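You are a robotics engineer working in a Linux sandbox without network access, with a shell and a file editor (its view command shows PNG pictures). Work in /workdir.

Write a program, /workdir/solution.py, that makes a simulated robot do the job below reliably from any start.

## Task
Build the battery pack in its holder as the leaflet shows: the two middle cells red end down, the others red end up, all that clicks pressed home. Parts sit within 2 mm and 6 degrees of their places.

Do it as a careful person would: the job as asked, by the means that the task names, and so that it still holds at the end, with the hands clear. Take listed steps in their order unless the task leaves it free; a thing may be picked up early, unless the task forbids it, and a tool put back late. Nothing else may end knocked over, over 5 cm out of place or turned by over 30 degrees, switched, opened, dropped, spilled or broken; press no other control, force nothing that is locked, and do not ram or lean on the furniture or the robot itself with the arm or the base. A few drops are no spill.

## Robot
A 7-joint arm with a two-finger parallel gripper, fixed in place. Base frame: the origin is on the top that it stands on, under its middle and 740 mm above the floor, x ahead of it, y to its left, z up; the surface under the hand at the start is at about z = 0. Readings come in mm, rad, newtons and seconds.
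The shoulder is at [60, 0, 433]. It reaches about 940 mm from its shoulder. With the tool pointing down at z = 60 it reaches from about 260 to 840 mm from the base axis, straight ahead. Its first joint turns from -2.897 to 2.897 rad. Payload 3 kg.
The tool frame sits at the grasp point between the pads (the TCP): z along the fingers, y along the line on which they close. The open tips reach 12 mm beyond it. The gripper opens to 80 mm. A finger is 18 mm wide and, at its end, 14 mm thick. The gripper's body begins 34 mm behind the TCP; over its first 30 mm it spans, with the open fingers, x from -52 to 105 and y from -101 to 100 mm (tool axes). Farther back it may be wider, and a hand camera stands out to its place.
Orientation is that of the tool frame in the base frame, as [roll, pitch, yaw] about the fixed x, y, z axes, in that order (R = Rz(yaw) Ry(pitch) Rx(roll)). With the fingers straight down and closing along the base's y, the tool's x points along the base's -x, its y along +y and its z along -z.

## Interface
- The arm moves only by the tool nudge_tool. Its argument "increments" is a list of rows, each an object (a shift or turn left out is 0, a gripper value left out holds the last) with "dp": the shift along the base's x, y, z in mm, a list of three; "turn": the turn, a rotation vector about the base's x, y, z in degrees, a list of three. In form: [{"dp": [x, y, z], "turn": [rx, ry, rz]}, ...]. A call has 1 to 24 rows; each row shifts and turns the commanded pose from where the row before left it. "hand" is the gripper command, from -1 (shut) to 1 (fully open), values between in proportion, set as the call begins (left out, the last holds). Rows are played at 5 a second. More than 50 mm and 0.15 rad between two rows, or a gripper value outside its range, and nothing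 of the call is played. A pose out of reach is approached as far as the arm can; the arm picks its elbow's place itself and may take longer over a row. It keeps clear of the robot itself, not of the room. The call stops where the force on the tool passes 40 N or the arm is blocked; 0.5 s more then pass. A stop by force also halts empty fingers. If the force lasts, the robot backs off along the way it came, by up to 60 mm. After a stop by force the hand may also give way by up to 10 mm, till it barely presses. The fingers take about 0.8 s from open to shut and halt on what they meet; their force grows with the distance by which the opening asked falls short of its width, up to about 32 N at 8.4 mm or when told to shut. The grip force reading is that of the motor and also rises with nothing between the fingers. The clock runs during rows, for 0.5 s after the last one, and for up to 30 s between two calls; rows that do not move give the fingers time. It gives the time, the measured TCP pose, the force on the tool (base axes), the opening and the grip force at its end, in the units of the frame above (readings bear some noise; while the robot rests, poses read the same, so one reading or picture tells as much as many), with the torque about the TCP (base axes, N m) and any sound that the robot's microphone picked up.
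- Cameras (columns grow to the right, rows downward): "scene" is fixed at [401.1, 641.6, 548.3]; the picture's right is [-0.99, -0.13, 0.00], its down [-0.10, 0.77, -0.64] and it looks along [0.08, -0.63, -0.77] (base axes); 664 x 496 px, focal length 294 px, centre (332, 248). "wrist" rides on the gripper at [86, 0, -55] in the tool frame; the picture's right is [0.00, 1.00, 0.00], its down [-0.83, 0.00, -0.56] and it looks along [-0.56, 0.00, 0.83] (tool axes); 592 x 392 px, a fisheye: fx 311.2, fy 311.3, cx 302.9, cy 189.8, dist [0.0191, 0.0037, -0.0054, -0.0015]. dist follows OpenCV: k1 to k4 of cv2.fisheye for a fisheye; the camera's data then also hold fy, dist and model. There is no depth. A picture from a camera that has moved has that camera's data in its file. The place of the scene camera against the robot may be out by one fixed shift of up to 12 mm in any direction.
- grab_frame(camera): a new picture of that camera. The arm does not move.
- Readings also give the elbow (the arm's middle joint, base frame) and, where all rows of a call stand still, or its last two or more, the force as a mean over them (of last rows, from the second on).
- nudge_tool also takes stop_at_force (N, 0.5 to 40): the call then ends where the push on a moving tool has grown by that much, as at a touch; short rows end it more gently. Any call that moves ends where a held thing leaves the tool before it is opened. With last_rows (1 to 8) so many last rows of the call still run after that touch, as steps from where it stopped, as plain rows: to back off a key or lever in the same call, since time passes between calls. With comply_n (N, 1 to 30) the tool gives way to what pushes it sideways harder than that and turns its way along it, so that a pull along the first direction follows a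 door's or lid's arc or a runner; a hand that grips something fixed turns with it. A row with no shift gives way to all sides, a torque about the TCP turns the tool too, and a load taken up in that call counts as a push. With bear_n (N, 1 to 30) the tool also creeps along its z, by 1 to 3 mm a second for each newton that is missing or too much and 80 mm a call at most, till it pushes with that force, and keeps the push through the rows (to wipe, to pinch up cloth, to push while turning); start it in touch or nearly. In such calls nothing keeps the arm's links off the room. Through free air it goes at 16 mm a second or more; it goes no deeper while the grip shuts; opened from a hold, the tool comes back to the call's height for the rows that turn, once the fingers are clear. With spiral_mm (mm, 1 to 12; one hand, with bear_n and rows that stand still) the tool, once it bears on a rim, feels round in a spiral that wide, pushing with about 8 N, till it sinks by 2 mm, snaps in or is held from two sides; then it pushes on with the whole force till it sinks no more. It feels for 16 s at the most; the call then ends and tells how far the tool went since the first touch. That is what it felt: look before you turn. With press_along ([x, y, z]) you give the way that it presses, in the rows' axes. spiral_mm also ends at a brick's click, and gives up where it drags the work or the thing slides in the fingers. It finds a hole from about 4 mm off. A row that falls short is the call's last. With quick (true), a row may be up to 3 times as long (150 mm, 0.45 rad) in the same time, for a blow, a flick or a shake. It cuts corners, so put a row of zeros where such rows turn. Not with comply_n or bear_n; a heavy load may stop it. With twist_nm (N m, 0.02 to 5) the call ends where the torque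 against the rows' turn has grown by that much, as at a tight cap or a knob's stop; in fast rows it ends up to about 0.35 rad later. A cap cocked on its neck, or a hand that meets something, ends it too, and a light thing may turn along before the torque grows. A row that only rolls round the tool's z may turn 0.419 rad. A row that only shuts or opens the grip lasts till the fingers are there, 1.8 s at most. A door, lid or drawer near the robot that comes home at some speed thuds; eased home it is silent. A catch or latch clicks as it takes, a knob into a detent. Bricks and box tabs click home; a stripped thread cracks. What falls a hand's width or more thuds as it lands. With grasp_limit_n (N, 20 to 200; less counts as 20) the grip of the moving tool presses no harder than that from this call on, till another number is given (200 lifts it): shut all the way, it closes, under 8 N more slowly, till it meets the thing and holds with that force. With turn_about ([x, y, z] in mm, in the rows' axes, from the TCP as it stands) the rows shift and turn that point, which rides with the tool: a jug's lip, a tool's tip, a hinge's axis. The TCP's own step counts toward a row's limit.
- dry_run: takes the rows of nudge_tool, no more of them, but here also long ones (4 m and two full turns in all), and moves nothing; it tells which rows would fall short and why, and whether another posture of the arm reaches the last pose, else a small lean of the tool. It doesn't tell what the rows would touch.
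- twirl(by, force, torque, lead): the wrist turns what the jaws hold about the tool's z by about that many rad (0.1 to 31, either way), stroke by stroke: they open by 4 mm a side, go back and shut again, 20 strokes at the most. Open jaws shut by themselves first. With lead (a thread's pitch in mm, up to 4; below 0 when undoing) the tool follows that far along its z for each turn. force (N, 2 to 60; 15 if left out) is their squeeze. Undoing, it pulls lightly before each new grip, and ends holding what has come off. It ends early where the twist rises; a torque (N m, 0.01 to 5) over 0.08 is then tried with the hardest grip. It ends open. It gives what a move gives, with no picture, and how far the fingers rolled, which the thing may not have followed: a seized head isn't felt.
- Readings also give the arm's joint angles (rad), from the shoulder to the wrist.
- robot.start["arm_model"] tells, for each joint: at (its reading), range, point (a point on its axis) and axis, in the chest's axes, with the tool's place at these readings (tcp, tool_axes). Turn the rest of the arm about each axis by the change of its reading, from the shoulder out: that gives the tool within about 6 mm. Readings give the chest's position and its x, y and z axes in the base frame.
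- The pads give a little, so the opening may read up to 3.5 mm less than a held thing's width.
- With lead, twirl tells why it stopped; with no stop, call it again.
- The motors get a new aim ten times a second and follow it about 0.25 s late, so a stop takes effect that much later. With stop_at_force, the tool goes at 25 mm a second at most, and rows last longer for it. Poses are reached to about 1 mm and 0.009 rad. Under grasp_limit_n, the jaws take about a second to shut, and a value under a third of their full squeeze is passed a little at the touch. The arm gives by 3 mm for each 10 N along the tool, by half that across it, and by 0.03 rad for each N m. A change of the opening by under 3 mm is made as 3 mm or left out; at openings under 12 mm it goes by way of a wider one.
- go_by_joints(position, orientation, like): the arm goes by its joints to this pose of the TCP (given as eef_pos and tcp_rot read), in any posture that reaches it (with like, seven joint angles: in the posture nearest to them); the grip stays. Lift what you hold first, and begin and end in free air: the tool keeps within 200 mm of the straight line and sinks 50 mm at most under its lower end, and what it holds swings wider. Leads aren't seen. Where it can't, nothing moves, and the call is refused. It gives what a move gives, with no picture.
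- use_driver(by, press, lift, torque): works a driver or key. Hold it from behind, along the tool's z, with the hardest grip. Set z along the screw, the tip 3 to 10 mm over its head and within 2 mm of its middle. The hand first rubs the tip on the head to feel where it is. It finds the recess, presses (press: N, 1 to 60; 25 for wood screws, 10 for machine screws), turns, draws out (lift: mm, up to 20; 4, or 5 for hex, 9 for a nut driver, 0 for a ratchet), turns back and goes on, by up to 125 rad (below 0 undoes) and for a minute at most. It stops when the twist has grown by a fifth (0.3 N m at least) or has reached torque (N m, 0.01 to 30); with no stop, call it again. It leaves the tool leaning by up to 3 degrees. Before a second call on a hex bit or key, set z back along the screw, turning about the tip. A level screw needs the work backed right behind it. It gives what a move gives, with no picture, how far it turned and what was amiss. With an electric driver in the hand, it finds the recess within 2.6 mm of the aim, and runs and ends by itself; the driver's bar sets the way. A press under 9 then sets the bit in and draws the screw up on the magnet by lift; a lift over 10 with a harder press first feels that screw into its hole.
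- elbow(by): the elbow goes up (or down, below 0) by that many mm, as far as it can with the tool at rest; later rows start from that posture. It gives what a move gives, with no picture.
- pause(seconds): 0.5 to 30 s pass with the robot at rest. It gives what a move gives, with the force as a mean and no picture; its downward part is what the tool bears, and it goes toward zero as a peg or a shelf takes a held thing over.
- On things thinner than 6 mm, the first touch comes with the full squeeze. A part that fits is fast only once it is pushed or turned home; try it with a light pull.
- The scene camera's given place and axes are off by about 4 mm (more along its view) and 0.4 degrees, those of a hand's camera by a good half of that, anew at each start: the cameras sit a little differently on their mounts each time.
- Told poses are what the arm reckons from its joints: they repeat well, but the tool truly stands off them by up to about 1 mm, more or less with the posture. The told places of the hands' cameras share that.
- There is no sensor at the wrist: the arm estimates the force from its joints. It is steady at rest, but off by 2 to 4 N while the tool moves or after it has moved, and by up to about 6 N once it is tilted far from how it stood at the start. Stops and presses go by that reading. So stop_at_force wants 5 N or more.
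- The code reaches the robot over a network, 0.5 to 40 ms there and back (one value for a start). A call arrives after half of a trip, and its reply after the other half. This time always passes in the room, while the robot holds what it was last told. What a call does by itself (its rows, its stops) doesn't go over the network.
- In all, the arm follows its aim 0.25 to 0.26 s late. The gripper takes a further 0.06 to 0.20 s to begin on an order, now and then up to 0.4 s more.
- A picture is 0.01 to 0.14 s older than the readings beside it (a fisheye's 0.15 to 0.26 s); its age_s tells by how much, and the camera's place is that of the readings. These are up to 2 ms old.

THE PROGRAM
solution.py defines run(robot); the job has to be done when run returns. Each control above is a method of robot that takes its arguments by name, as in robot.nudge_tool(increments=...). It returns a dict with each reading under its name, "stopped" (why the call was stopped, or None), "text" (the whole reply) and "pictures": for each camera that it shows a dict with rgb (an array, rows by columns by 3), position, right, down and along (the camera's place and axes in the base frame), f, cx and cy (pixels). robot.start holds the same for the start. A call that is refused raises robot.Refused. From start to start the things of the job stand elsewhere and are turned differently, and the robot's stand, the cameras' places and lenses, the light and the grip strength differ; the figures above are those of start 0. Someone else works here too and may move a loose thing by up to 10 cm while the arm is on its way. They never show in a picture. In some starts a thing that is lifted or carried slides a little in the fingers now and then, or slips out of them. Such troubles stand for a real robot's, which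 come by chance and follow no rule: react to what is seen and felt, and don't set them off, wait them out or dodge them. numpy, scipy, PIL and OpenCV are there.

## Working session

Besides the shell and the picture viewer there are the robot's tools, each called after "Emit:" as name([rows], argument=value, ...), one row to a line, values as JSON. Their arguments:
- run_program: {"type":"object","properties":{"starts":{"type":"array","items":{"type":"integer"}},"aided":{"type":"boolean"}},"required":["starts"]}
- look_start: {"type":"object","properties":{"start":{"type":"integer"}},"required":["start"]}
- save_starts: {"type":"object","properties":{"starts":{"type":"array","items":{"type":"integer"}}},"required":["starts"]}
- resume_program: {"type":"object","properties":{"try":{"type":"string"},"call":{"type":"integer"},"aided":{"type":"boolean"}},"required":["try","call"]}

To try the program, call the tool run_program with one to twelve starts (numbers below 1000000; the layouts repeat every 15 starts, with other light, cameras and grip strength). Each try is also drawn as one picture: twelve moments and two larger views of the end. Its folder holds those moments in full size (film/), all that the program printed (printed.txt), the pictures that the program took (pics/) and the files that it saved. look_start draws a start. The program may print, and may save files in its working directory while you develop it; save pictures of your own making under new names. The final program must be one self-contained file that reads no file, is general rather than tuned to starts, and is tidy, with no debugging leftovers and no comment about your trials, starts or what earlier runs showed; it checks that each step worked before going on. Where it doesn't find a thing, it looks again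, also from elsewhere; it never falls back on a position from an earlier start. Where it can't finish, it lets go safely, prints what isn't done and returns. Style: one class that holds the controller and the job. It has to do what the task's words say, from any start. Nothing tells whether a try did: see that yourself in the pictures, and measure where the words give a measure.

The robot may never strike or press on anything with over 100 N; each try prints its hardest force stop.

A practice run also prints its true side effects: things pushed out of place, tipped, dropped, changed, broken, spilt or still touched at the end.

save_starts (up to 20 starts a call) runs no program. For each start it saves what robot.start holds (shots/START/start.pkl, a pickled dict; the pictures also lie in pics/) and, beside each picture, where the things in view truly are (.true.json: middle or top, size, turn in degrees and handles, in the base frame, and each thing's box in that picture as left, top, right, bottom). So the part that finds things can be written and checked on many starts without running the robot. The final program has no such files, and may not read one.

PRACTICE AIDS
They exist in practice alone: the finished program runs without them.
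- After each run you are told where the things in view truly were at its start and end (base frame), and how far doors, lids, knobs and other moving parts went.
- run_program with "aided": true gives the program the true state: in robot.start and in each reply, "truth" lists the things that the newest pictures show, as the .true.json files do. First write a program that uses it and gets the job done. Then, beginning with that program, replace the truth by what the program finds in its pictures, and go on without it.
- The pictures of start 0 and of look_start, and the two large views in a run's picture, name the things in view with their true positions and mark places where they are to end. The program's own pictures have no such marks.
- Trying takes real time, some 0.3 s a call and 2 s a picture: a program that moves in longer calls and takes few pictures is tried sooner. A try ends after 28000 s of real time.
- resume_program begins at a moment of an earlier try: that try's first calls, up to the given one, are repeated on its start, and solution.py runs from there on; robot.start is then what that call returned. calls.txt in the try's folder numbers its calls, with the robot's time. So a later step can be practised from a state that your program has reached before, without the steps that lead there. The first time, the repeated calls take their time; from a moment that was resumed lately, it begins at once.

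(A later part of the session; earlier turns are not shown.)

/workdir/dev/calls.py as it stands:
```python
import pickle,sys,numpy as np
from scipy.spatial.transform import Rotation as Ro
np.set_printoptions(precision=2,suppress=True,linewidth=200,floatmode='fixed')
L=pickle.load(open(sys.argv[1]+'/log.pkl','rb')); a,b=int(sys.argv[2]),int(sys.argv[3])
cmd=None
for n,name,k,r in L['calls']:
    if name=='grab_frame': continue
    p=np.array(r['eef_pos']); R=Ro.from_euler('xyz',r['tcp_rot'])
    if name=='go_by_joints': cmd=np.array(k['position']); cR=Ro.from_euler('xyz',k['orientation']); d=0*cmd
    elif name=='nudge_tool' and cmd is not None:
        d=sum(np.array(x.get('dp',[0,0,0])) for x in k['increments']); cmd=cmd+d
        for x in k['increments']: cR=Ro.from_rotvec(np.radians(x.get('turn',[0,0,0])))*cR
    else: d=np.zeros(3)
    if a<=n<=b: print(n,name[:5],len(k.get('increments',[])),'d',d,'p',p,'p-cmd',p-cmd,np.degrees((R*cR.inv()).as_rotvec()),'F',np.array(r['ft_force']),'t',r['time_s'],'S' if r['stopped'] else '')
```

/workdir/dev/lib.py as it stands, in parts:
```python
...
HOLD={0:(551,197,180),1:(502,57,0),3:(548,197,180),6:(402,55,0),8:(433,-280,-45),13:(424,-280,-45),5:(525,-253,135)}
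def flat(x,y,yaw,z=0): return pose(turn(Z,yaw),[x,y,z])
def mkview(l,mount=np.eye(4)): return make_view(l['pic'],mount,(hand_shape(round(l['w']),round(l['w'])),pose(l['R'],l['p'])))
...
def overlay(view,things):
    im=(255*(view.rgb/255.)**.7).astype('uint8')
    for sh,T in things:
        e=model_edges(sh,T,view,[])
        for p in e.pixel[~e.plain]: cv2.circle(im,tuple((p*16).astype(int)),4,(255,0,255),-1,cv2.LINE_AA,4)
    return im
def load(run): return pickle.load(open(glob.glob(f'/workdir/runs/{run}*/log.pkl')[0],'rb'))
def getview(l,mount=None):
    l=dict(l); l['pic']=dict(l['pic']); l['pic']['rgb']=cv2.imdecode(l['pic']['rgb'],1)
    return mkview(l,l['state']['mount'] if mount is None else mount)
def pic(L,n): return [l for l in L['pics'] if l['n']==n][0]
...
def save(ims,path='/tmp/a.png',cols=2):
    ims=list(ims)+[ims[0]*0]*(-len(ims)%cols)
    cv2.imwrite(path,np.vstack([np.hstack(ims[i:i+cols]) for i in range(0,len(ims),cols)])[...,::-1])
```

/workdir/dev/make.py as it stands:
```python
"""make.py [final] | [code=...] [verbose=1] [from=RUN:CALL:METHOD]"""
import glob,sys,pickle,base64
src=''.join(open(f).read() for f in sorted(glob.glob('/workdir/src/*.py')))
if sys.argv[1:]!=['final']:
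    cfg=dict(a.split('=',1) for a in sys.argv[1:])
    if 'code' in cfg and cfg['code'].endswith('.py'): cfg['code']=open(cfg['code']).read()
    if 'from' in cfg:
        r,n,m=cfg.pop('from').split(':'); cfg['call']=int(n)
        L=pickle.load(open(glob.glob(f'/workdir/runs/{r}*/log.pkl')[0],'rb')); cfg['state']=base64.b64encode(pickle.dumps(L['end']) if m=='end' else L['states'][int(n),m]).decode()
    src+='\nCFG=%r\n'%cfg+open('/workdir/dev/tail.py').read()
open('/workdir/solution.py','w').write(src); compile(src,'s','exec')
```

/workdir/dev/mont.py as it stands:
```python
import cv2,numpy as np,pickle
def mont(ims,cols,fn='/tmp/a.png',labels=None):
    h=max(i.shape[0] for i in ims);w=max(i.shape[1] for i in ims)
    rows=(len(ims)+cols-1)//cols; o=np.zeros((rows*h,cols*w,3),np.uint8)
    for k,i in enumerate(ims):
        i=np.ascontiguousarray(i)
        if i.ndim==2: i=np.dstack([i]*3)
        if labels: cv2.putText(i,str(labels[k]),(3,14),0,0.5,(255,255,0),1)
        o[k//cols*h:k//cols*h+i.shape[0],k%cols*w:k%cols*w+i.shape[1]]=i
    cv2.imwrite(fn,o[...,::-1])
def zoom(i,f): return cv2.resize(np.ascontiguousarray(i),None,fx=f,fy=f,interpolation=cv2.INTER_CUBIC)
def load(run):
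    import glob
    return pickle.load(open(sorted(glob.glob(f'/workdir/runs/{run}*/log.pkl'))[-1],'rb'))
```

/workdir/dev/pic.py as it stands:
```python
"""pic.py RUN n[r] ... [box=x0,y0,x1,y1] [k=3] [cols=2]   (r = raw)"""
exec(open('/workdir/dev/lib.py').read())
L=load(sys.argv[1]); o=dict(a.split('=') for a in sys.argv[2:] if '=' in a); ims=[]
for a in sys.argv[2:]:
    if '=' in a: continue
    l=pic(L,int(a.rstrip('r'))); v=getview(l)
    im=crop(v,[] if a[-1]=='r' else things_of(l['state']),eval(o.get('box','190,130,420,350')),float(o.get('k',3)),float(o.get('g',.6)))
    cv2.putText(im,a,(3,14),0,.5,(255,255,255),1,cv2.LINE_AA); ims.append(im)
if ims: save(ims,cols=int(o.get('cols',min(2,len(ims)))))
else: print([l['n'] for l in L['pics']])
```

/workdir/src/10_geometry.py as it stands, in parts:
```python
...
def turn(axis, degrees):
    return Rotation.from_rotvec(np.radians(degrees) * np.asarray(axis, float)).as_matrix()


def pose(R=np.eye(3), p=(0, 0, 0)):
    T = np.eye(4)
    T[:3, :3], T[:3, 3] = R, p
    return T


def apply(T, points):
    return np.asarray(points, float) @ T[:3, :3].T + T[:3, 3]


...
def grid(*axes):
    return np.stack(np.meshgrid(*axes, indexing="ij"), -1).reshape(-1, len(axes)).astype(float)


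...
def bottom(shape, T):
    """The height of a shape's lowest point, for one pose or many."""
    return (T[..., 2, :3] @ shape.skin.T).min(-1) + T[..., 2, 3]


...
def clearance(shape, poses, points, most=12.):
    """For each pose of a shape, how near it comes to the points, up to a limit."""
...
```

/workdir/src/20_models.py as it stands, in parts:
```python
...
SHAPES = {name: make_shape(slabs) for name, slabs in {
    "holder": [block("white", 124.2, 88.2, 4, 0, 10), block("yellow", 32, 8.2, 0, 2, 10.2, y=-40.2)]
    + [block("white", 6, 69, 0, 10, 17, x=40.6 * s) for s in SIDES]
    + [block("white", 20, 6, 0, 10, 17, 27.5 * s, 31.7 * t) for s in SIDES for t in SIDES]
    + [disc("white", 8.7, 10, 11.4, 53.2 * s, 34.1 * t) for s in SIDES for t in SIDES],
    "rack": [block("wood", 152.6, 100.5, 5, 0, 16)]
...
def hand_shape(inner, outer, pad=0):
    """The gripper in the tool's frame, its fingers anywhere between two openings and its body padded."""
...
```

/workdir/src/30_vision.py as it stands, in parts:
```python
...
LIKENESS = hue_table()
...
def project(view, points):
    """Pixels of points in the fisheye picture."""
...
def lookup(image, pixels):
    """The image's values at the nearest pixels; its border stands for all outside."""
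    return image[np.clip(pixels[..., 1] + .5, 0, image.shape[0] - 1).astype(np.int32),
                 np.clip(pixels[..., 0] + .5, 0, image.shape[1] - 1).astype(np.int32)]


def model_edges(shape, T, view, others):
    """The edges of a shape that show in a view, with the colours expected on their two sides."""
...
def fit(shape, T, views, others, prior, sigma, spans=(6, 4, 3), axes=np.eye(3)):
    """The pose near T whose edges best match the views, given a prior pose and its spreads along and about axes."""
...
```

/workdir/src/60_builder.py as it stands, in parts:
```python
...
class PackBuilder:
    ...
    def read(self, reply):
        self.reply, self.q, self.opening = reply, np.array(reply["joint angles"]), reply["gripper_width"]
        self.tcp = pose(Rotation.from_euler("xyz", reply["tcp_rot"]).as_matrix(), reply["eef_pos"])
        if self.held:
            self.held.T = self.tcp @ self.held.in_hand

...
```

```bash
cd /workdir && head -20 runs/016_start4/printed.txt | cut -c1-150; python dev/pic.py 016; python dev/make.py from=016_start4:707:end code="b.build(13,14); b.build(15,18)"
```

```text
=== do 9 wide bus plate call 531 t 701
  locate@531 wide bus plate c=[376.3 192.7   7.9] up=[ 0. -0.  1.] yaw -22.2 truth d=[ 0.3 -0.3 -0.1] yaw 158.0 tilt 0 
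  plan_insertion@538 w 8 gap 6 tcp(part) [ 0. -0. 17.] tilt 0 cam +0 
  pick@538 w 6.9 off [ 0.  -0.   0.2] [-0.  -0.  -0.1] 
    hold q 0.62 moved [-0.7  0.1  0.2] turned [ 0.2 -0.7  0.1]
    base upper spacer q 0.70 at [-0.1 -1.3 71.3] turned [-0.   0.   0.1]
    hold q 0.58 moved [ 0.2  0.1 -0.1] turned [ 0.4 -0.3  0. ]
    base upper spacer q 0.65 at [-0.2 -1.3 71.3] turned [-0.   0.   0.2]
   press 82.7:2 82.8:5 82.8:8 82.8:11 82.8:15 81.1:16 80.8:21
    hold q 0.59 moved [ 0.5 -0.3 -2.3] turned [-0.2  0.3  0.4]
   at [-10.19  -0.84  83.2 ] seat [-10.8   0.   83.4]
    seated wide bus plate q 0.74 at [-11.2  -1.2  82.2] turned [ 0.1 -0.2 -0.1]
=== do 10 narrow bus plate call 570 t 748
  locate@570 narrow bus plate c=[289.9  39.3   8.2] up=[-0.  0.  1.] yaw 148.6 truth d=[-0.1  0.3  0.2] yaw -31.0 tilt 0 
  plan_insertion@580 w 8 gap 6 tcp(part) [-0.8 -0.8 17. ] tilt 8 cam +8 
  pick@580 w 6.7 off [ 0.1 -0.   0.3] [-0.1 -0.1 -0.2] 
    hold q 0.49 moved [-2.4 -0.1  2.3] turned [ 0.4 -4.  -1. ]
    base upper spacer q 0.55 at [ 0.1 -2.  71.4] turned [0.  0.  0.2]
    hold q 0.61 moved [-0.2 -0.1  0.1] turned [ 0.4 -0.5 -0.5]
    base upper spacer q 0.46 at [-0.1 -1.6 71.4] turned [ 0.1 -0.   0.1]
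[534, 538, 543, 552, 555, 566, 570, 574, 580, 586, 595, 598, 609, 613, 617, 620, 624, 635, 643, 646, 650, 659, 662, 668, 671, 674, 679, 689, 692, 703, 707]
```

```bash
cd /workdir && python dev/make.py from=016_start4:707:end code="b.build(13,15)"
```

```text
(no output)
```

Emit:
resume_program(try="runs/016_start4", call=707, aided=true)

```text
start 4: the program ran to its end; ended at 1197 s after 209 calls; force stops 0; side effects: none; picture: runs/017_start4/film.png
truly, at the start (base frame, mm): pack foot middle [434.0, 328.0, 6.0], turned -145.0 degrees; lower cell spacer middle [567.0, 360.0, 10.0], turned -24.0 degrees; lithium cell middle [830.0, 144.0, 37.0], turned -168.0 degrees; lithium cell middle [688.0, 37.0, 33.0], turned -83.0 degrees; lithium cell middle [785.0, 159.0, 37.0], turned 129.0 degrees; lithium cell middle [602.0, 28.0, 33.0], turned -172.0 degrees; lithium cell middle [454.0, 215.0, 33.0], turned 156.0 degrees; lithium cell middle [645.0, 81.0, 33.0], turned -94.0 degrees; upper cell spacer middle [164.0, 329.0, 7.0], turned 25.0 degrees; wide bus plate middle [376.0, 193.0, 8.0], turned 158.0 degrees; narrow bus plate middle [290.0, 39.0, 8.0], turned -31.0 degrees; insulating plate middle [811.0, 289.0, 18.0], turned 153.0 degrees; protection board middle [550.0, 99.0, 5.0], turned -72.0 degrees; red fuse middle [543.0, 289.0, 3.0], turned -36.0 degrees; charge indicator middle [594.0, 265.0, 7.0], turned 118.0 degrees; pack sleeve middle [282.0, 297.0, 28.0], turned 115.0 degrees
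truly, at the end (base frame, mm): pack foot middle [550.0, 196.0, 15.0], turned -180.0 degrees; lower cell spacer middle [550.0, 196.0, 26.0], turned -180.0 degrees; lithium cell middle [529.0, 184.0, 48.0], turned -169.0 degrees; lithium cell middle [572.0, 184.0, 48.0], turned -173.0 degrees; lithium cell middle [528.0, 208.0, 48.0], turned 13.0 degrees; lithium cell middle [550.0, 209.0, 48.0], turned 34.0 degrees; lithium cell middle [572.0, 208.0, 48.0], turned -95.0 degrees; upper cell spacer middle [551.0, 196.0, 79.0], turned -180.0 degrees; insulating plate middle [551.0, 196.0, 87.0], turned -180.0 degrees; protection board middle [551.0, 196.0, 94.0], turned -180.0 degrees; red fuse middle [683.0, 198.0, 3.0], turned 2.0 degrees; charge indicator middle [546.0, 196.0, 98.0], turned -180.0 degrees; pack sleeve middle [282.0, 297.0, 28.0], turned 115.0 degrees; pack lid middle [376.0, 73.0, 16.0], turned -110.0 degrees; dust cap middle [242.0, 24.0, 6.0], turned -138.0 degrees; cell board middle [777.0, 134.0, 8.0], turned 163.0 degrees
0. 335.  14.] up [-0. -0. -1.] [4s]
  pick@755 w 22.6 off [-0.1 -0.   0.4] [ 0.  -0.2  0.1] 
    hold q 0.64 moved [ 1.6  0.1 -0.8] turned [-0.  -1.5 -0.1]
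  locate@774 indicator c=[429.6 334.1   7.1] up=[-0. -0. -1.] yaw -48.1 truth d=[-0.4 -0.9  0.1] yaw -48.0 tilt 180 
  plan_shift@781 w 12 gap 6 tcp(part) [  0.   -9.7 -10.5] tilt 37 cam -37 -> [449. 362.  11.] up [ 0. -1.  0.] 
  pick@781 w 10.9 off [-0.1  0.  -0.4] [ 0.2 -0.1  0. ] 
    hold q 0.84 moved [-0.2  0.2 -1. ] turned [ 0.1 -4.9 -0.2]
  locate@802 indicator c=[449.6 352.9  11.7] up=[ 0. -1.  0.] yaw -177.3 truth d=[-0.4 -1.1 -0.3] yaw -178.0 tilt 90 
  plan_shift@811 w 12 gap 6 tcp(part) [  0.  -13.1  20.8] tilt 37 cam -37 -> [430. 335.  -1.] up [0. 0. 1.] 
  pick@811 w 10.7 off [-0.2  0.1  0.1] [ 0.2 -0.1  0.1] 
    hold q 0.85 moved [-0.   0.1  0.3] turned [-0.2  5.2  0.6]
  locate@835 indicator c=[429.1 335.6   7. ] up=[-0.  0.  1.] yaw 22.3 truth d=[ 0.1 -0.4  0. ] yaw -159.0 tilt 0 
  plan_insertion@843 w 23 gap 6 tcp(part) [-0.   0.  17.4] tilt 0 cam +0 
  pick@843 w 22.6 off [ 0.2  0.  -0.4] [0.1 0.1 0.1] 
    hold q 0.73 moved [-1.1  0.1  0.6] turned [ 0.1  2.2 -0.1]
    base board q 0.58 at [-1.  -0.3 89. ] turned [0.  0.  0.5]
    hold q 0.69 moved [-0.1  0.   0.1] turned [-0.2  0.2  0.1]
    base board q 0.42 at [-1.3 -0.1 89.1] turned [ 0.  -0.   0.4]
      865 nudge_tool {} [545.1 194.8 107.4] F [-5.1  1.8 16.2] w 22.6  heard: snap
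   press 92.3:3 92.1:7 91.9:11 91.8:12 90.5:16 90.4:21 90.5:23
    hold q 0.66 moved [ 1.2  0.  -1. ] turned [ 0.1  1.7 -0.3]
   at [ 4.86  0.06 91.72] seat [ 5.6  0.  90. ]
    seated indicator q 0.83 at [ 5.3  0.2 92.3] turned [-0.  -0.3  0.4]
=== do 14 fuse call 874 t 1150
  locate@874 fuse c=[542.6 288.    3. ] up=[ 1. -0. -0.] yaw 140.4 truth d=[-0.4 -1.   0. ] yaw -36.0 tilt 90 
  plan_insertion@880 w 19 gap 6 tcp(part) [12.8 -0.  18.2] tilt 38 cam +38 
  pick@880 w 17.7 off [-0.1  0.1  0.2] [ 0.1 -0.1 -0.1] 
    hold q 0.51 moved [-1.7  0.2  1.8] turned [ 0.  -7.3  0.1]
    base board q 0.58 at [ 1.8  0.1 89.1] turned [ 0.1  0.1 -0.3]
    hold q 0.66 moved [-0.6 -0.   0.3] turned [ 0.1 -2.8 -0. ]
    base board q 0.58 at [ 1.4  0.3 89.1] turned [-0.  0.  0.]
   press 99.6:6 99.4:6 99.2:12 98.9:13 98.7:17 96.0:18 95.1:18
    hold q 0.19 moved [ 1.4  0.1 -6. ] turned [ 0.3  1.5 -1. ]
   at [-29.07  -0.19  98.75] seat [-24.4   0.   91.7]
    seated fuse q 0.09 at [-24.6  -0.3  94.6] turned [ 0.1  0.  -0. ]
END calls 916 real 335 wait 300 sim 1197
```

```bash
cd /workdir && head -12 runs/017_start4/printed.txt | cut -c1-150; python dev/pic.py 017
```

```text
=== do 13 indicator call 707 t 920
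  locate@707 indicator c=[593.5 264.3   7.6] up=[-0.  0.  1.] yaw 117.8 truth d=[-0.5 -0.7  0.6] yaw 118.0 tilt 0 
  plan_insertion@713 w 12 gap 6 tcp(part) [-0.  -2.2 23.4] tilt 8 cam -8 
  pick@713 w 10.8 off [-0.1  0.   0.3] [0.1 0.  0.1] 
      724 go_by_joints {} [574.6 240.1 148.7] F [-1.   0.4  0.4] w 0.0 the held thing left the tool; the comman heard: thud
  !! insert the indicator slipped out of the fingers
  !! do the indicator slipped out of the fingers
=== do 13 indicator call 725 t 951
  search@731 indicator c=[599.4 261.5   7.1] up=[0. 0. 1.] yaw -74.7 truth d=[ 0.4 -0.5  0.1] yaw 103.0 tilt 180 
  search@743 indicator c=[599.3 261.7   7.1] up=[ 0. -0. -1.] yaw -76.3 truth d=[ 0.3 -0.3  0.1] yaw 103.0 tilt 180 
  locate@725 indicator c=[599.3 261.7   7.1] up=[ 0. -0. -1.] yaw 103.1 truth d=[ 0.3 -0.3  0.1] yaw 103.0 tilt 180 [9s]
  plan_shift@755 w 23 gap 6 tcp(part) [ 5.8 -0.  -3. ] tilt 30 cam +30 -> [430. 335.  14.] up [-0. -0. -1.] [4s]
[710, 713, 717, 728, 731, 734, 737, 740, 743, 746, 749, 752, 755, 759, 770, 778, 781, 788, 798, 808, 811, 818, 831, 840, 843, 847, 856, 859, 870, 874, 877, 880, 887, 898, 901, 912, 916]
```

```bash
cd /workdir && python dev/pic.py 017 843r 859 870r 874r 887 901 912r 916r box=220,150,390,340 k=2.3 cols=4
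```

```text
(no output)
```

View /tmp/a.png

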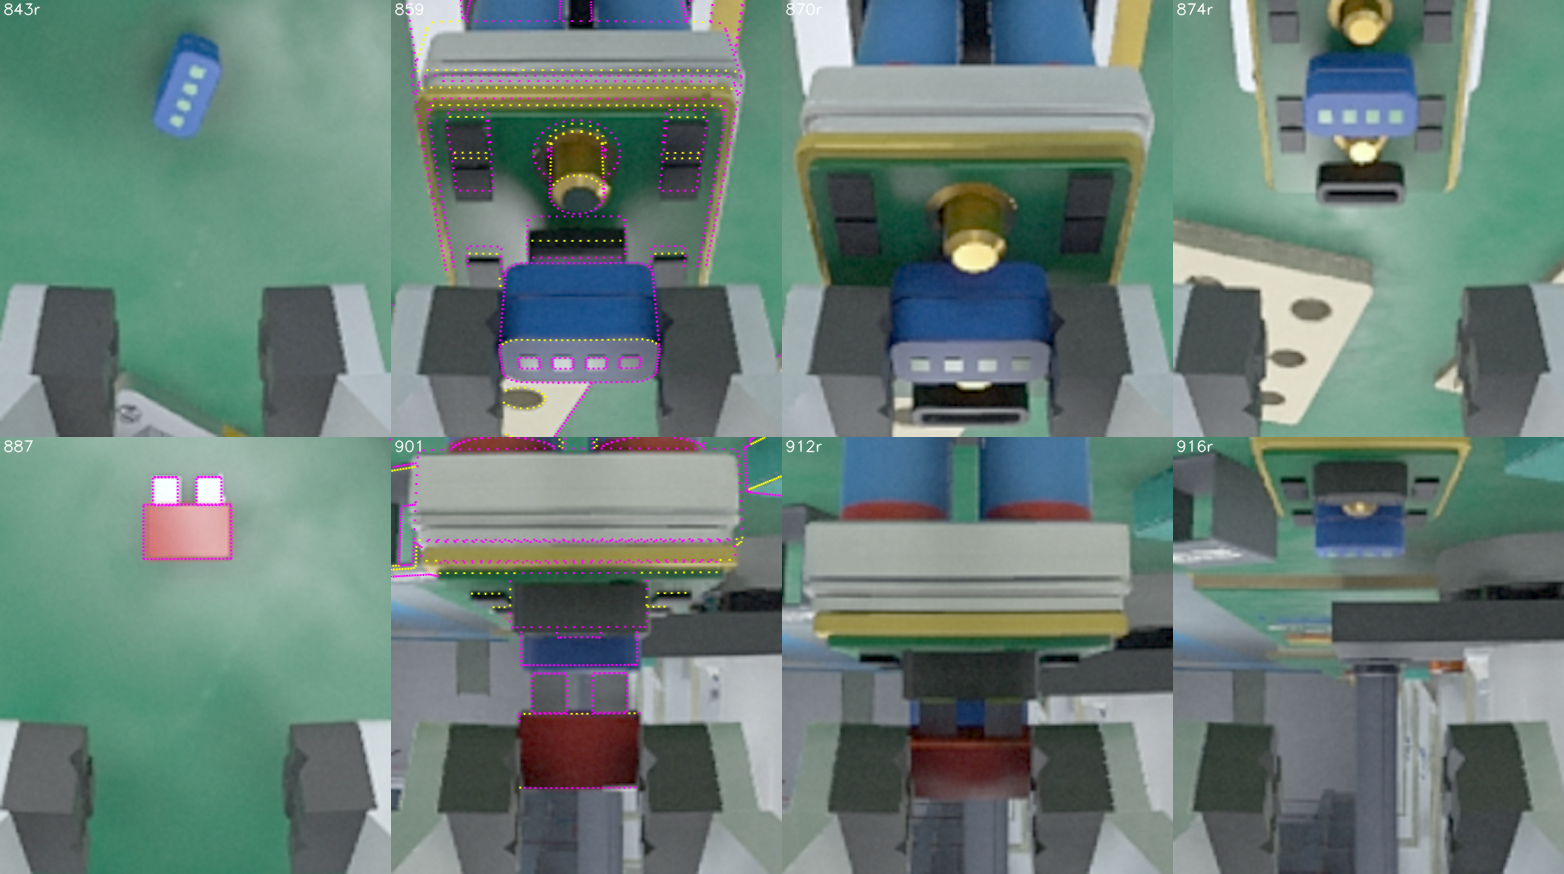

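```bash
cd /workdir
python dev/make.py from=017_start4:916:end code="b.build(15,18)"; python - <<'E'
import json,glob
d=json.load(open(glob.glob('/workdir/shots/4/*/*scene*.true.json')[0] if glob.glob('/workdir/shots/4/*/*scene*.true.json') else glob.glob('/workdir/shots/4/**/*.true.json',recursive=True)[0]))
d=d if isinstance(d,list) else list(d.values())[0]
print({t['name']:t['size'] for t in d})
import pickle
L=pickle.load(open('/workdir/runs/017_start4/log.pkl','rb'))
print({t['name']:t['size'] for l in L['pics'] for t in l['truth']})
E
```

```text
Traceback (most recent call last):
  File "<stdin>", line 4, in <module>
TypeError: 'float' object is not iterable
```

Emit:
resume_program(try="runs/017_start4", call=916, aided=true)

```text
start 4: the program ran to its end; ended at 1566 s after 262 calls; force stops 1, the hardest at 60 N; side effects: none; picture: runs/018_start4/film.png
truly, at the start (base frame, mm): pack foot middle [434.0, 328.0, 6.0], turned -145.0 degrees; lower cell spacer middle [567.0, 360.0, 10.0], turned -24.0 degrees; lithium cell middle [830.0, 144.0, 37.0], turned -168.0 degrees; lithium cell middle [688.0, 37.0, 33.0], turned -83.0 degrees; lithium cell middle [785.0, 159.0, 37.0], turned 129.0 degrees; lithium cell middle [602.0, 28.0, 33.0], turned -172.0 degrees; lithium cell middle [454.0, 215.0, 33.0], turned 156.0 degrees; lithium cell middle [645.0, 81.0, 33.0], turned -94.0 degrees; upper cell spacer middle [164.0, 329.0, 7.0], turned 25.0 degrees; wide bus plate middle [376.0, 193.0, 8.0], turned 158.0 degrees; narrow bus plate middle [290.0, 39.0, 8.0], turned -31.0 degrees; insulating plate middle [811.0, 289.0, 18.0], turned 153.0 degrees; protection board middle [550.0, 99.0, 5.0], turned -72.0 degrees; red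 fuse middle [543.0, 289.0, 3.0], turned -36.0 degrees; charge indicator middle [594.0, 265.0, 7.0], turned 118.0 degrees; pack sleeve middle [282.0, 297.0, 28.0], turned 115.0 degrees
truly, at the end (base frame, mm): pack foot middle [550.0, 196.0, 15.0], turned -180.0 degrees; red fuse middle [648.0, 175.0, 3.0], turned -68.0 degrees; charge indicator middle [588.0, 308.0, 7.0], turned -165.0 degrees; pack sleeve middle [550.0, 196.0, 57.0], turned -180.0 degrees; pack lid middle [550.0, 196.0, 105.0], turned -180.0 degrees; dust cap middle [244.0, 25.0, 6.0], turned -152.0 degrees; leaflet middle [553.0, -117.0, 133.0], turned -178.0 degrees
  0.  1.] yaw 69.7 truth d=[ 0.2 -0.4 -1.2] yaw -110.0 tilt 0 
  plan_insertion@1080 w 56 gap 6 tcp(part) [ 1.  -0.  22.4] tilt 8 cam +8 
  pick@1080 w 55.4 off [ 0.1 -0.1  0.5] [-0.1 -0.2 -0.2] 
    hold q 0.54 moved [-0.7  0.4  0.3] turned [ 0.2 -0.9  0.4]
    base sleeve q 0.44 at [-0.8 -0.5 21. ] turned [ 0.  -0.  -0.1]
    hold q 0.57 moved [ 0.1  0.  -0.1] turned [-0.1 -0.1 -0.1]
    base sleeve q 0.38 at [-0.6 -0.7 20.7] turned [0.  0.1 0.1]
   press 90.6:0 90.3:4 90.2:9 90.1:12 90.1:18 89.8:19 89.8:24
    hold q 0.59 moved [-0.  0. -0.] turned [-0.1 -0.2 -0.1]
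   at [-0.99 -0.94 90.34] seat [ 0.  0. 90.]
    seated lid q 0.80 at [-0.7 -0.4 90.4] turned [ 0.3 -0.5  0.2]
=== do 17 cap call 1114 t 1463
  locate@1114 cap c=[241.9  23.4   4.8] up=[ 0. -0.  1.] yaw 0.0 
  plan_shift@1124 w 16 gap 6 tcp(part) [ 0.9 -0.9 16.1] tilt 22 cam +22 -> [430. 335.  -1.] up [-0.  0.  1.] 
      1126 go_by_joints {} [265.1   4.4  81.3] F [-0.2  2.9  0.3] w 27.4 the force on the tool passed its limit a 
  !! pick the arm was stopped on its way: the force on the tool passed its limit at 60 N (the readings are from after the stop); the commanded pose is now the measured one
  !! do the arm was stopped on its way: the force on the tool passed its limit at 60 N (the readings are from after the stop); the commanded pose is now the measured one
=== do 17 cap call 1127 t 1484
  locate@1127 cap c=[241.9  23.4   4.8] up=[ 0. -0.  1.] yaw -0.0 
  plan_shift@1133 w 16 gap 6 tcp(part) [ 0.9 -0.9 16.1] tilt 22 cam +22 -> [430. 335.  -1.] up [-0.  0.  1.] 
  !! pick the fingers missed the cap
  !! do the fingers missed the cap
=== do 17 cap call 1144 t 1512
  locate@1144 cap c=[242.7  24.1   4.7] up=[ 0. -0.  1.] yaw -0.0 
  plan_shift@1150 w 16 gap 6 tcp(part) [ 0.8 -0.8 15.9] tilt 22 cam +22 -> [430. 335.  -1.] up [-0.  0.  1.] 
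  !! pick the fingers missed the cap
  !! do the fingers missed the cap
=== do 17 cap call 1161 t 1539
  locate@1161 cap c=[243.4  24.8   4.8] up=[ 0. -0.  1.] yaw -0.0 
  plan_shift@1167 w 16 gap 6 tcp(part) [ 0.9 -0.9 16.1] tilt 22 cam +22 -> [430. 335.  -1.] up [-0.  0.  1.] 
  !! pick the fingers missed the cap
  !! do the fingers missed the cap
Traceback (most recent call last):
  File "solution.py", line 1286, in f
    try: r=old(b,*a,**k)
           ~~~^^^^^^^^^^
  File "solution.py", line 1119, in pick
    raise RuntimeError(f"the fingers missed the {thing.name}")
RuntimeError: the fingers missed the cap
END calls 1178 real 414 wait 381 sim 1566
```

```bash
cd /workdir && head -42 runs/018_start4/printed.txt | cut -c1-170; python dev/pic.py 018; python dev/calls.py runs/018_start4 1124 1143 | cut -c1-170;  python - <<'E'
import pickle
L=pickle.load(open('/workdir/runs/018_start4/log.pkl','rb'))
print({t['name']:t['size'] for l in L['pics'] for t in l['truth']})
for c in L['calls']:
    if 1124<c[0]<1143 and c[1]!='grab_frame': print(c[0],c[3]['joint angles'],c[2].get('like') and [round(x,2) for x in c[2]['like']],c[3]['gripper_width'])
E
```

```text
=== do 15 sleeve call 916 t 1202
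  locate@916 sleeve c=[281.  295.7  27.6] up=[ 0. -1.  0.] yaw 115.3 truth d=[-1.  -1.3 -0.4] yaw 115.0 tilt 90 
  plan_shift@923 w 74 gap 6 tcp(part) [ -0.  -25.9  36.5] tilt 0 cam -0 -> [416. 330.  27.] up [-0. -1. -0.] 
  pick@923 w 73.4 off [-0.2 -0.1  0.2] [-0.  -0.2  0.2] 
      934 go_by_joints {} [353.  339.3 149.2] F [-2.4  1.4  1.7] w 23.6 the held thing left the tool; the comman heard: thud
  !! put_down the sleeve slipped out of the fingers
  !! do the sleeve slipped out of the fingers
=== do 15 sleeve call 935 t 1226
  locate@935 sleeve c=[341.1 336.7  28.1] up=[-0. -1.  0.] yaw 74.0 truth d=[ 0.1 -1.3  0.1] yaw 74.0 tilt 90 
  plan_shift@944 w 74 gap 6 tcp(part) [ -0.  -25.2  55.9] tilt 37 cam +37 -> [390. 355.  -1.] up [0. 0. 1.] 
  pick@944 w 74.0 off [ 0.5 -0.2  0.3] [-0.1 -0.   0.3] 
    hold q 0.57 moved [-0.6  0.4 -0.2] turned [ 0.  -1.  -0.1]
  locate@967 sleeve c=[391.  354.5  35.9] up=[-0. -0.  1.] yaw 47.0 
  plan_insertion@976 w 56 gap 6 tcp(part) [ 0.  -0.  71.7] tilt 0 cam -0 
  pick@976 w 55.4 off [0.2 0.  0.5] [ 0.   0.  -0.3] 
      987 go_by_joints {} [485.2 278.7 230.3] F [-1.1  1.7  1.4] w 9.9 the held thing left the tool; the comman heard: thud
  !! insert the sleeve slipped out of the fingers
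  !! do the sleeve slipped out of the fingers
=== do 15 sleeve call 988 t 1299
  search@994 sleeve c=[461.3 339.6  37.5] up=[ 1.  0. -0.] yaw 114.4 truth d=[-0.7 -1.4  0.5] yaw -48.0 tilt 90 
  locate@988 sleeve c=[461.1 341.1  35.9] up=[ 1. -0. -0.] yaw 98.8 truth d=[-0.9  0.1 -1.1] yaw -48.0 tilt 90 [7s]
  plan_shift@1006 w 56 gap 6 tcp(part) [33.4 -0.  62.1] tilt 38 cam +38 -> [390. 355.  -1.] up [-0.  0.  1.] 
  pick@1006 w 56.0 off [0.6 0.  0.9] [-0.   0.1 -0.1] 
    hold q 0.68 moved [-0.8 -0.1 -0.8] turned [ 0.4 -1.9  0.2]
  locate@1028 sleeve c=[391.5 353.9  36.4] up=[ 0. -0.  1.] yaw -22.3 
  plan_insertion@1037 w 56 gap 6 tcp(part) [-3.8  0.  65.7] tilt 8 cam +8 
  pick@1037 w 56.0 off [ 0.2 -0.   0.3] [-0.  -0.   0.1] 
    hold q 0.60 moved [-0.7  0.2  0. ] turned [-0.  -0.2 -0.1]
    base upper spacer q 0.30 at [-0.2 -0.5 71.4] turned [0.  0.  0.3]
    hold q 0.59 moved [ 0.1 -0.   0. ] turned [-0.  -0.5 -0. ]
    base upper spacer q 0.18 at [-0.4 -0.7 71.4] turned [ 0.  -0.   0.6]
   press 21.1:3 21.2:6 21.1:10 20.9:15 20.8:21 20.9:26 20.7:28
    hold q 0.43 moved [-0.1 -0.1  0.1] turned [ 0.5 -0.5  0.5]
   at [-1.17 -0.62 21.07] seat [ 0.  0. 21.]
    seated sleeve q 0.58 at [-0.4 -0.2 19. ] turned [ 0.4 -0.2 -0.5]
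=== do 16 lid call 1071 t 1413
  locate@1071 lid c=[376.2  72.6  14.8] up=[-0.  0.  1.] yaw 69.7 truth d=[ 0.2 -0.4 -1.2] yaw -110.0 tilt 0 
  plan_insertion@1080 w 56 gap 6 tcp(part) [ 1.  -0.  22.4] tilt 8 cam +8 
  pick@1080 w 55.4 off [ 0.1 -0.1  0.5] [-0.1 -0.2 -0.2] 
    hold q 0.54 moved [-0.7  0.4  0.3] turned [ 0.2 -0.9  0.4]
    base sleeve q 0.44 at [-0.8 -0.5 21. ] turned [ 0.  -0.  -0.1]
    hold q 0.57 moved [ 0.1  0.  -0.1] turned [-0.1 -0.1 -0.1]
[920, 923, 927, 939, 944, 951, 963, 973, 976, 980, 991, 994, 997, 1000, 1003, 1006, 1013, 1024, 1034, 1037, 1041, 1051, 1054, 1067, 1071, 1075, 1080, 1086, 1096, 1099, 1110, 1114, 1119, 1124, 1130, 1133, 1137, 1147, 1150, 1154, 1164, 1167, 1171]
1125 nudge 3 d [0 0 0] p [280.40   7.50  96.80] p-cmd [0.33 0.48 0.19] [-0.19  0.06 -0.00] F [-0.40  6.00  1.70] t 1479.2 
1126 go_by 0 d [0.00 0.00 0.00] p [265.10   4.40  81.30] p-cmd [ 6.05 -1.87 10.14] [ 18.12 -19.20  76.49] F [-0.20  2.90  0.30] t 1482.5 S
1127 nudge 4 d [ 0.00  0.00 48.70] p [264.70   4.90 129.70] p-cmd [ 5.65 -1.37  9.84] [ 18.31 -19.20  76.49] F [0.00 2.50 1.20] t 1483.8 
1128 go_by 0 d [0.00 0.00 0.00] p [260.10  16.00 102.90] p-cmd [-0.11  0.24  0.00] [ 0.32 -0.01 -0.06] F [-1.50  2.60  1.30] t 1486.4 
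1129 pause 0 d [0.00 0.00 0.00] p [260.10  15.90 102.90] p-cmd [-0.11  0.14  0.00] [ 0.32 -0.01  0.05] F [-1.40  2.40  1.40] t 1487.4 
1131 go_by 0 d [0.00 0.00 0.00] p [280.00   7.20  96.20] p-cmd [-0.31 -0.17  0.38] [ 0.01 -0.21 -0.27] F [-1.90  3.20 -0.30] t 1493.0 
1132 pause 0 d [0.00 0.00 0.00] p [280.00   7.20  96.20] p-cmd [-0.31 -0.17  0.38] [ 0.01 -0.21 -0.39] F [-2.00  3.20 -0.40] t 1494.0 
1134 nudge 3 d [0 0 0] p [280.00   7.20  96.20] p-cmd [-0.31 -0.17  0.38] [ 0.01 -0.21 -0.39] F [-1.90  3.20 -0.40] t 1496.1 
1135 go_by 0 d [0.00 0.00 0.00] p [259.90   6.60  71.60] p-cmd [0.83 0.30 0.39] [-0.27 -0.01  0.08] F [0.30 3.10 1.40] t 1501.0 
1136 pause 0 d [0.00 0.00 0.00] p [259.90   6.70  71.60] p-cmd [0.83 0.40 0.39] [-0.20 -0.09  0.04] F [0.30 3.10 1.40] t 1502.0 
1138 nudge 2 d [ -7.81   8.51 -27.73] p [251.30  15.10  43.80] p-cmd [0.04 0.29 0.33] [-0.27 -0.16  0.04] F [-2.20  1.20  1.10] t 1503.1 
1139 nudge 6 d [ -6.76   6.76 -23.10] p [244.00  21.60  20.70] p-cmd [-0.50  0.03  0.33] [-0.27 -0.16  0.04] F [-0.40  4.20  1.20] t 1504.8 
1140 nudge 4 d [-1.35  1.35 -4.62] p [243.80  23.00  15.80] p-cmd [0.65 0.07 0.05] [-0.27 -0.16  0.04] F [0.00 3.00 0.20] t 1506.2 
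1141 nudge 3 d [0 0 0] p [243.80  23.00  15.80] p-cmd [0.65 0.07 0.05] [-0.27 -0.16  0.04] F [0.00 3.10 0.10] t 1507.7 
1142 nudge 3 d [0 0 0] p [243.80  23.10  15.80] p-cmd [0.65 0.17 0.05] [-0.27 -0.16  0.04] F [0.00 3.00 0.10] t 1509.0 
1143 nudge 3 d [ 10.82 -10.82  36.96] p [253.90  12.20  52.60] p-cmd [-0.06  0.09 -0.11] [-0.19 -0.08  0.04] F [-2.00  4.10 -1.10] t 1510.1 
{'pack foot': [74.0, 56.0, 11.0], 'lower cell spacer': [68.0, 50.0, 20.0], 'lithium cell': [18.0, 18.0, 65.0], 'upper cell spacer': [68.0, 50.0, 14.0], 'insulating plate': [66.0, 48.0, 3.0], 'protection board': [62.0, 44.0, 10.0], 'charge indicator': [12.0, 23.0, 14.0], 'pack sleeve': [74.0, 56.0, 73.0], 'pack lid': [74.0, 56.0, 31.0], 'dust cap': [16.0, 16.0, 11.0], 'parts board': [196.0, 72.0, 16.0], 'cell board': [152.0, 100.0, 16.0], 'leaflet': [420.0, 193.0, 265.0], 'narrow bus plate': [18.0, 43.0, 16.0], 'red fuse': [5.0, 19.0, 18.0], 'wide bus plate': [40.0, 43.0, 16.0]}
1125 [0.122, 0.311, 0.091, 2.957, 0.939, 0.136, -3.478] None 27.4
1126 [0.108, 0.384, 0.051, 2.904, 1.157, 0.236, -1.651] [0.09, 0.43, 0.03, 2.87, 1.27, 0.31, -0.4] 27.4
1127 [0.464, 0.117, -0.354, 3.032, 0.824, 0.367, -1.353] None 27.4
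1128 [0.105, 0.258, 0.035, 2.983, 0.682, 0.3, -0.159] [0.12, 0.26, 0.02, 2.98, 0.68, 0.3, -0.15] 27.4
1129 [0.103, 0.258, 0.035, 2.983, 0.682, 0.3, -0.161] None 27.4
1131 [0.178, 0.318, 0.056, 2.944, 1.035, 0.147, -3.552] [0.17, 0.32, 0.05, 2.94, 1.01, 0.15, -3.54] 27.4
1132 [0.178, 0.318, 0.054, 2.944, 1.035, 0.147, -3.55] None 27.4
1134 [0.178, 0.318, 0.054, 2.944, 1.035, 0.147, -3.55] None 27.4
1135 [0.124, 0.429, 0.002, 2.869, 1.285, 0.314, -0.398] [0.09, 0.43, 0.03, 2.87, 1.27, 0.31, -0.4] 27.4
1136 [0.124, 0.429, 0.002, 2.869, 1.285, 0.314, -0.398] None 27.4
1138 [0.056, 0.569, 0.101, 2.793, 1.487, 0.255, -0.581] None 27.4
1139 [0.052, 0.677, 0.124, 2.723, 1.655, 0.234, -0.742] None 27.4
1140 [0.056, 0.698, 0.124, 2.707, 1.681, 0.232, -0.766] None 27.4
1141 [0.056, 0.698, 0.124, 2.707, 1.681, 0.232, -0.766] None 10.1
1142 [0.056, 0.698, 0.124, 2.707, 1.681, 0.232, -0.766] None 28.1
```

```bash
cd /workdir && cat > /tmp/h.py <<'E'
exec(open('/workdir/dev/lib.py').read())
L=load('018'); print([(t['name'],t['centre']) for l in L['pics'][:6] for t in l['truth'] if 'indic' in t['name']][:2])
c=[c for c in L['calls'] if c[0]==1126][0][3]; T=pose(Rotation.from_euler('xyz',c['tcp_rot']).as_matrix(),c['eef_pos']); print(T,c['elbow'],c['text'][-330:])
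S=pic(L,1124)['state']
for t in S['things']:
    print(t['name'],clearance(hand_shape(27,27),[T],apply(t['T'],SHAPES[t['name']].skin),200.).round(),end='; ')
print(bottom(hand_shape(27,27),T))
ims=[overlay(getview(pic(L,n)),[(SHAPES['plinth'],np.eye(4))]) for n in (1119,1124,1130,1137)]
save(ims)
E
python /tmp/h.py
```

```text
[('charge indicator', [588.0, 308.0, 7.0]), ('charge indicator', [588.0, 308.0, 7.0])]
[[ -0.79  -0.55  -0.27 265.1 ]
 [ -0.6    0.77   0.19   4.4 ]
 [  0.1    0.31  -0.94  81.3 ]
 [  0.     0.     0.     1.  ]] [253.0, 25.0, 695.2] 2.904, 1.157, 0.236, -1.651]
elbow: [253.0, 25.0, 695.2]
chest position: [0.1, 0.0, 433.1]
chest axes: [[1.0, 0.0, 0.0], [0.0, 1.0, 0.0], [0.0, 0.0, 1.0]]
stops so far: 2, the hardest at 60 N
stopped: the force on the tool passed its limit at 60 N (the readings are from after the stop); the commanded pose is now the measured one
plinth [56.]; holder [200.]; leaflet [47.]; rack [200.]; tray [200.]; insulating plate [200.]; lid [200.]; cell [200.]; cell [200.]; cell [200.]; cell [200.]; cell [200.]; cell [200.]; sleeve [200.]; upper spacer [200.]; foot [200.]; lower spacer [200.]; wide bus plate [200.]; narrow bus plate [200.]; indicator [200.]; fuse [200.]; board [200.]; cap [63.]; 60.14165964390874
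```

View /tmp/a.png

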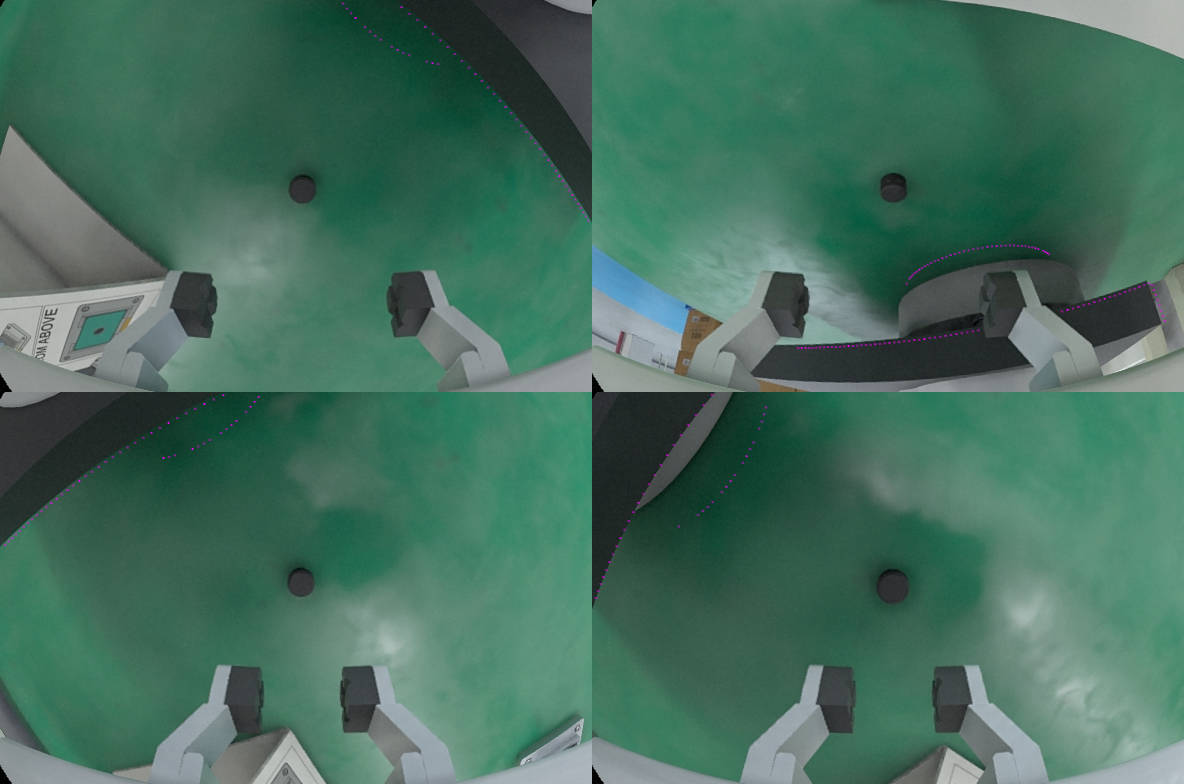

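```bash
cd /workdir
cat > /tmp/h.py <<'E'
exec(open('/workdir/dev/lib.py').read())
ims=[]
def leaflet_pose(H,views):
    rim=np.array([(x,0,z) for x in (-202,202) for z in range(10,130,12)]+[(x,0,8) for x in range(-190,191,20)],float)
    beside=np.array([(x,0,z) for x in (-218,218) for z in range(10,130,12)]+[(x,0,-8) for x in range(-190,191,20)],float)
    poses=np.array([H@pose(turn(Z,yaw)@turn(X,-29),(x,y,2)) for x,y,yaw in grid(range(-180,181,8),range(190,291,6),range(-12,13,2))])
    def green(points): 
        P=(points@poses[:,:3,:3].transpose(0,2,1)+poses[:,None,:3,3]).astype('f')
        return sum(lookup(LIKENESS[v.tint,0]*v.clear,project(v,P)) for v in views)
    s=(green(beside)-green(rim)).mean(1)
    return poses[s.argmax()],s.max()
for r in '015_start4','015_start1','009_start0','009_start3','009_start6','009_start8','009_start13':
    L=load(r)
    if r[:3]=='015':
        V=[getview(l,np.eye(4)) for l in L['pics'][:4]]; H=L['end']['things'][1]['T']; tr=[t for l in L['pics'] for t in l['truth'] if t['name']=='leaflet']
    else:
        V=[mkview(l) for l in L if 'R' in l and 'dist' in l['pic']][:4]; H=flat(*HOLD[int(r[9:])]); tr=[t for l in L for t in (l.get('truth') or []) if t['name']=='leaflet']
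        if r[9:]=='6': H=flat(502,55,0)
    t0=time.time(); T,s=leaflet_pose(H,V); sh=SHAPES['leaflet']
    T2=fit(sh,T,V,[],T,[5,5,1,.5,.5,2],(6,4))
    print(r,s,(inv(H)@T)[:3,3],(inv(H)@T2)[:3,3],np.degrees(np.arctan2(T2[1,0],T2[0,0])),[(apply(inv(H),t['centre']),t['yaw']) for t in tr[:1]],time.time()-t0)
    v=max(V,key=lambda v:len(model_edges(sh,T2,v,[]).pixel)-norm(project(v,apply(T2,sh.middle))-v.c)/3); ims.append(cv2.resize(overlay(v,[(sh,T2)]),None,fx=.66,fy=.66,interpolation=cv2.INTER_AREA))
save(ims,cols=4)
E
python /tmp/h.py
```

```text
015_start4 3.186978 [ -4. 208.   2.] [ -4.52 207.08   0.76] 179.39625440255134 [] 0.41297483444213867
015_start1 3.2339835 [  4. 250.   2.] [  4.4  251.11   5.18] 1.47391581758376 [] 0.3478891849517822
009_start0 2.3433056 [ 68. 250.   2.] [ 70.28 254.4   -1.38] -173.8246866769716 [] 0.3616790771484375
009_start3 2.3681216 [132. 226.   2.] [128.9  227.48   1.57] 179.6078550246765 [] 0.3824341297149658
009_start6 2.4209042 [-60. 244.   2.] [-63.94 242.64   7.49] 6.1680360380836685 [] 0.3480987548828125
009_start8 3.0599148 [-140.  214.    2.] [-139.47  215.11    5.45] -43.34730890893876 [] 0.3900275230407715
009_start13 2.4971766 [ 52. 226.   2.] [ 55.83 229.84   6.72] -46.07101663531793 [] 0.39136695861816406
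```

View /tmp/a.png

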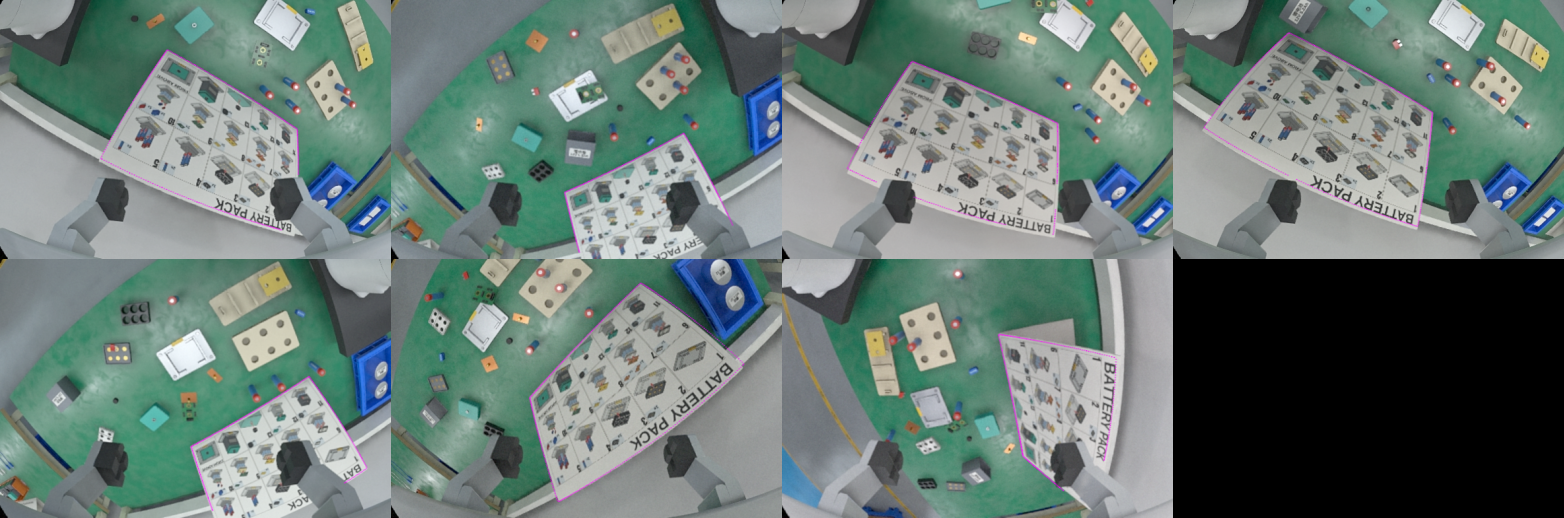

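```bash
cd /workdir && cat > /tmp/h.py <<'E'
exec(open('/workdir/dev/lib.py').read())
ims=[]
for r in '015_start4','015_start1','009_start3','009_start6','009_start8','009_start13':
    L=load(r)
    if r[:3]=='015':
        V=[getview(l,np.eye(4)) for l in L['pics'][:18]]; H=L['end']['things'][1]['T']
    else:
        V=[mkview(l) for l in L if 'R' in l and 'dist' in l['pic']][:9]; H=flat(*HOLD[int(r[9:])])
        if r[9:]=='6': H=flat(502,55,0)
    g=grid(np.arange(560,-280,-2.5),np.arange(-650,650,2.5))[:,::-1]; P=apply(H,np.c_[g,0*g[:,0]])
    best=np.full(len(P),1e9); out=np.zeros((len(P),3))
    for v in V:
        px=project(v,P); d=v.T[:3,3]-P; c=norm(d[:,:2],axis=1)/d[:,2]+9*~lookup(v.clear,px)+9*(px[:,1]>255)+9*(d[:,2]<300)
        m=c<best; best[m]=c[m]; out[m]=lookup(v.rgb,px)[m]
    im=(255*(out.reshape(-1,520,3)/255)**.7).astype('uint8').copy()
    for y in 200,300: cv2.line(im,(0,int((560-y)/2.5)),(520,int((560-y)/2.5)),(255,255,0),1)
    ims.append(im)
save(ims,cols=3)
E
python /tmp/h.py
```

```text
(no output)
```

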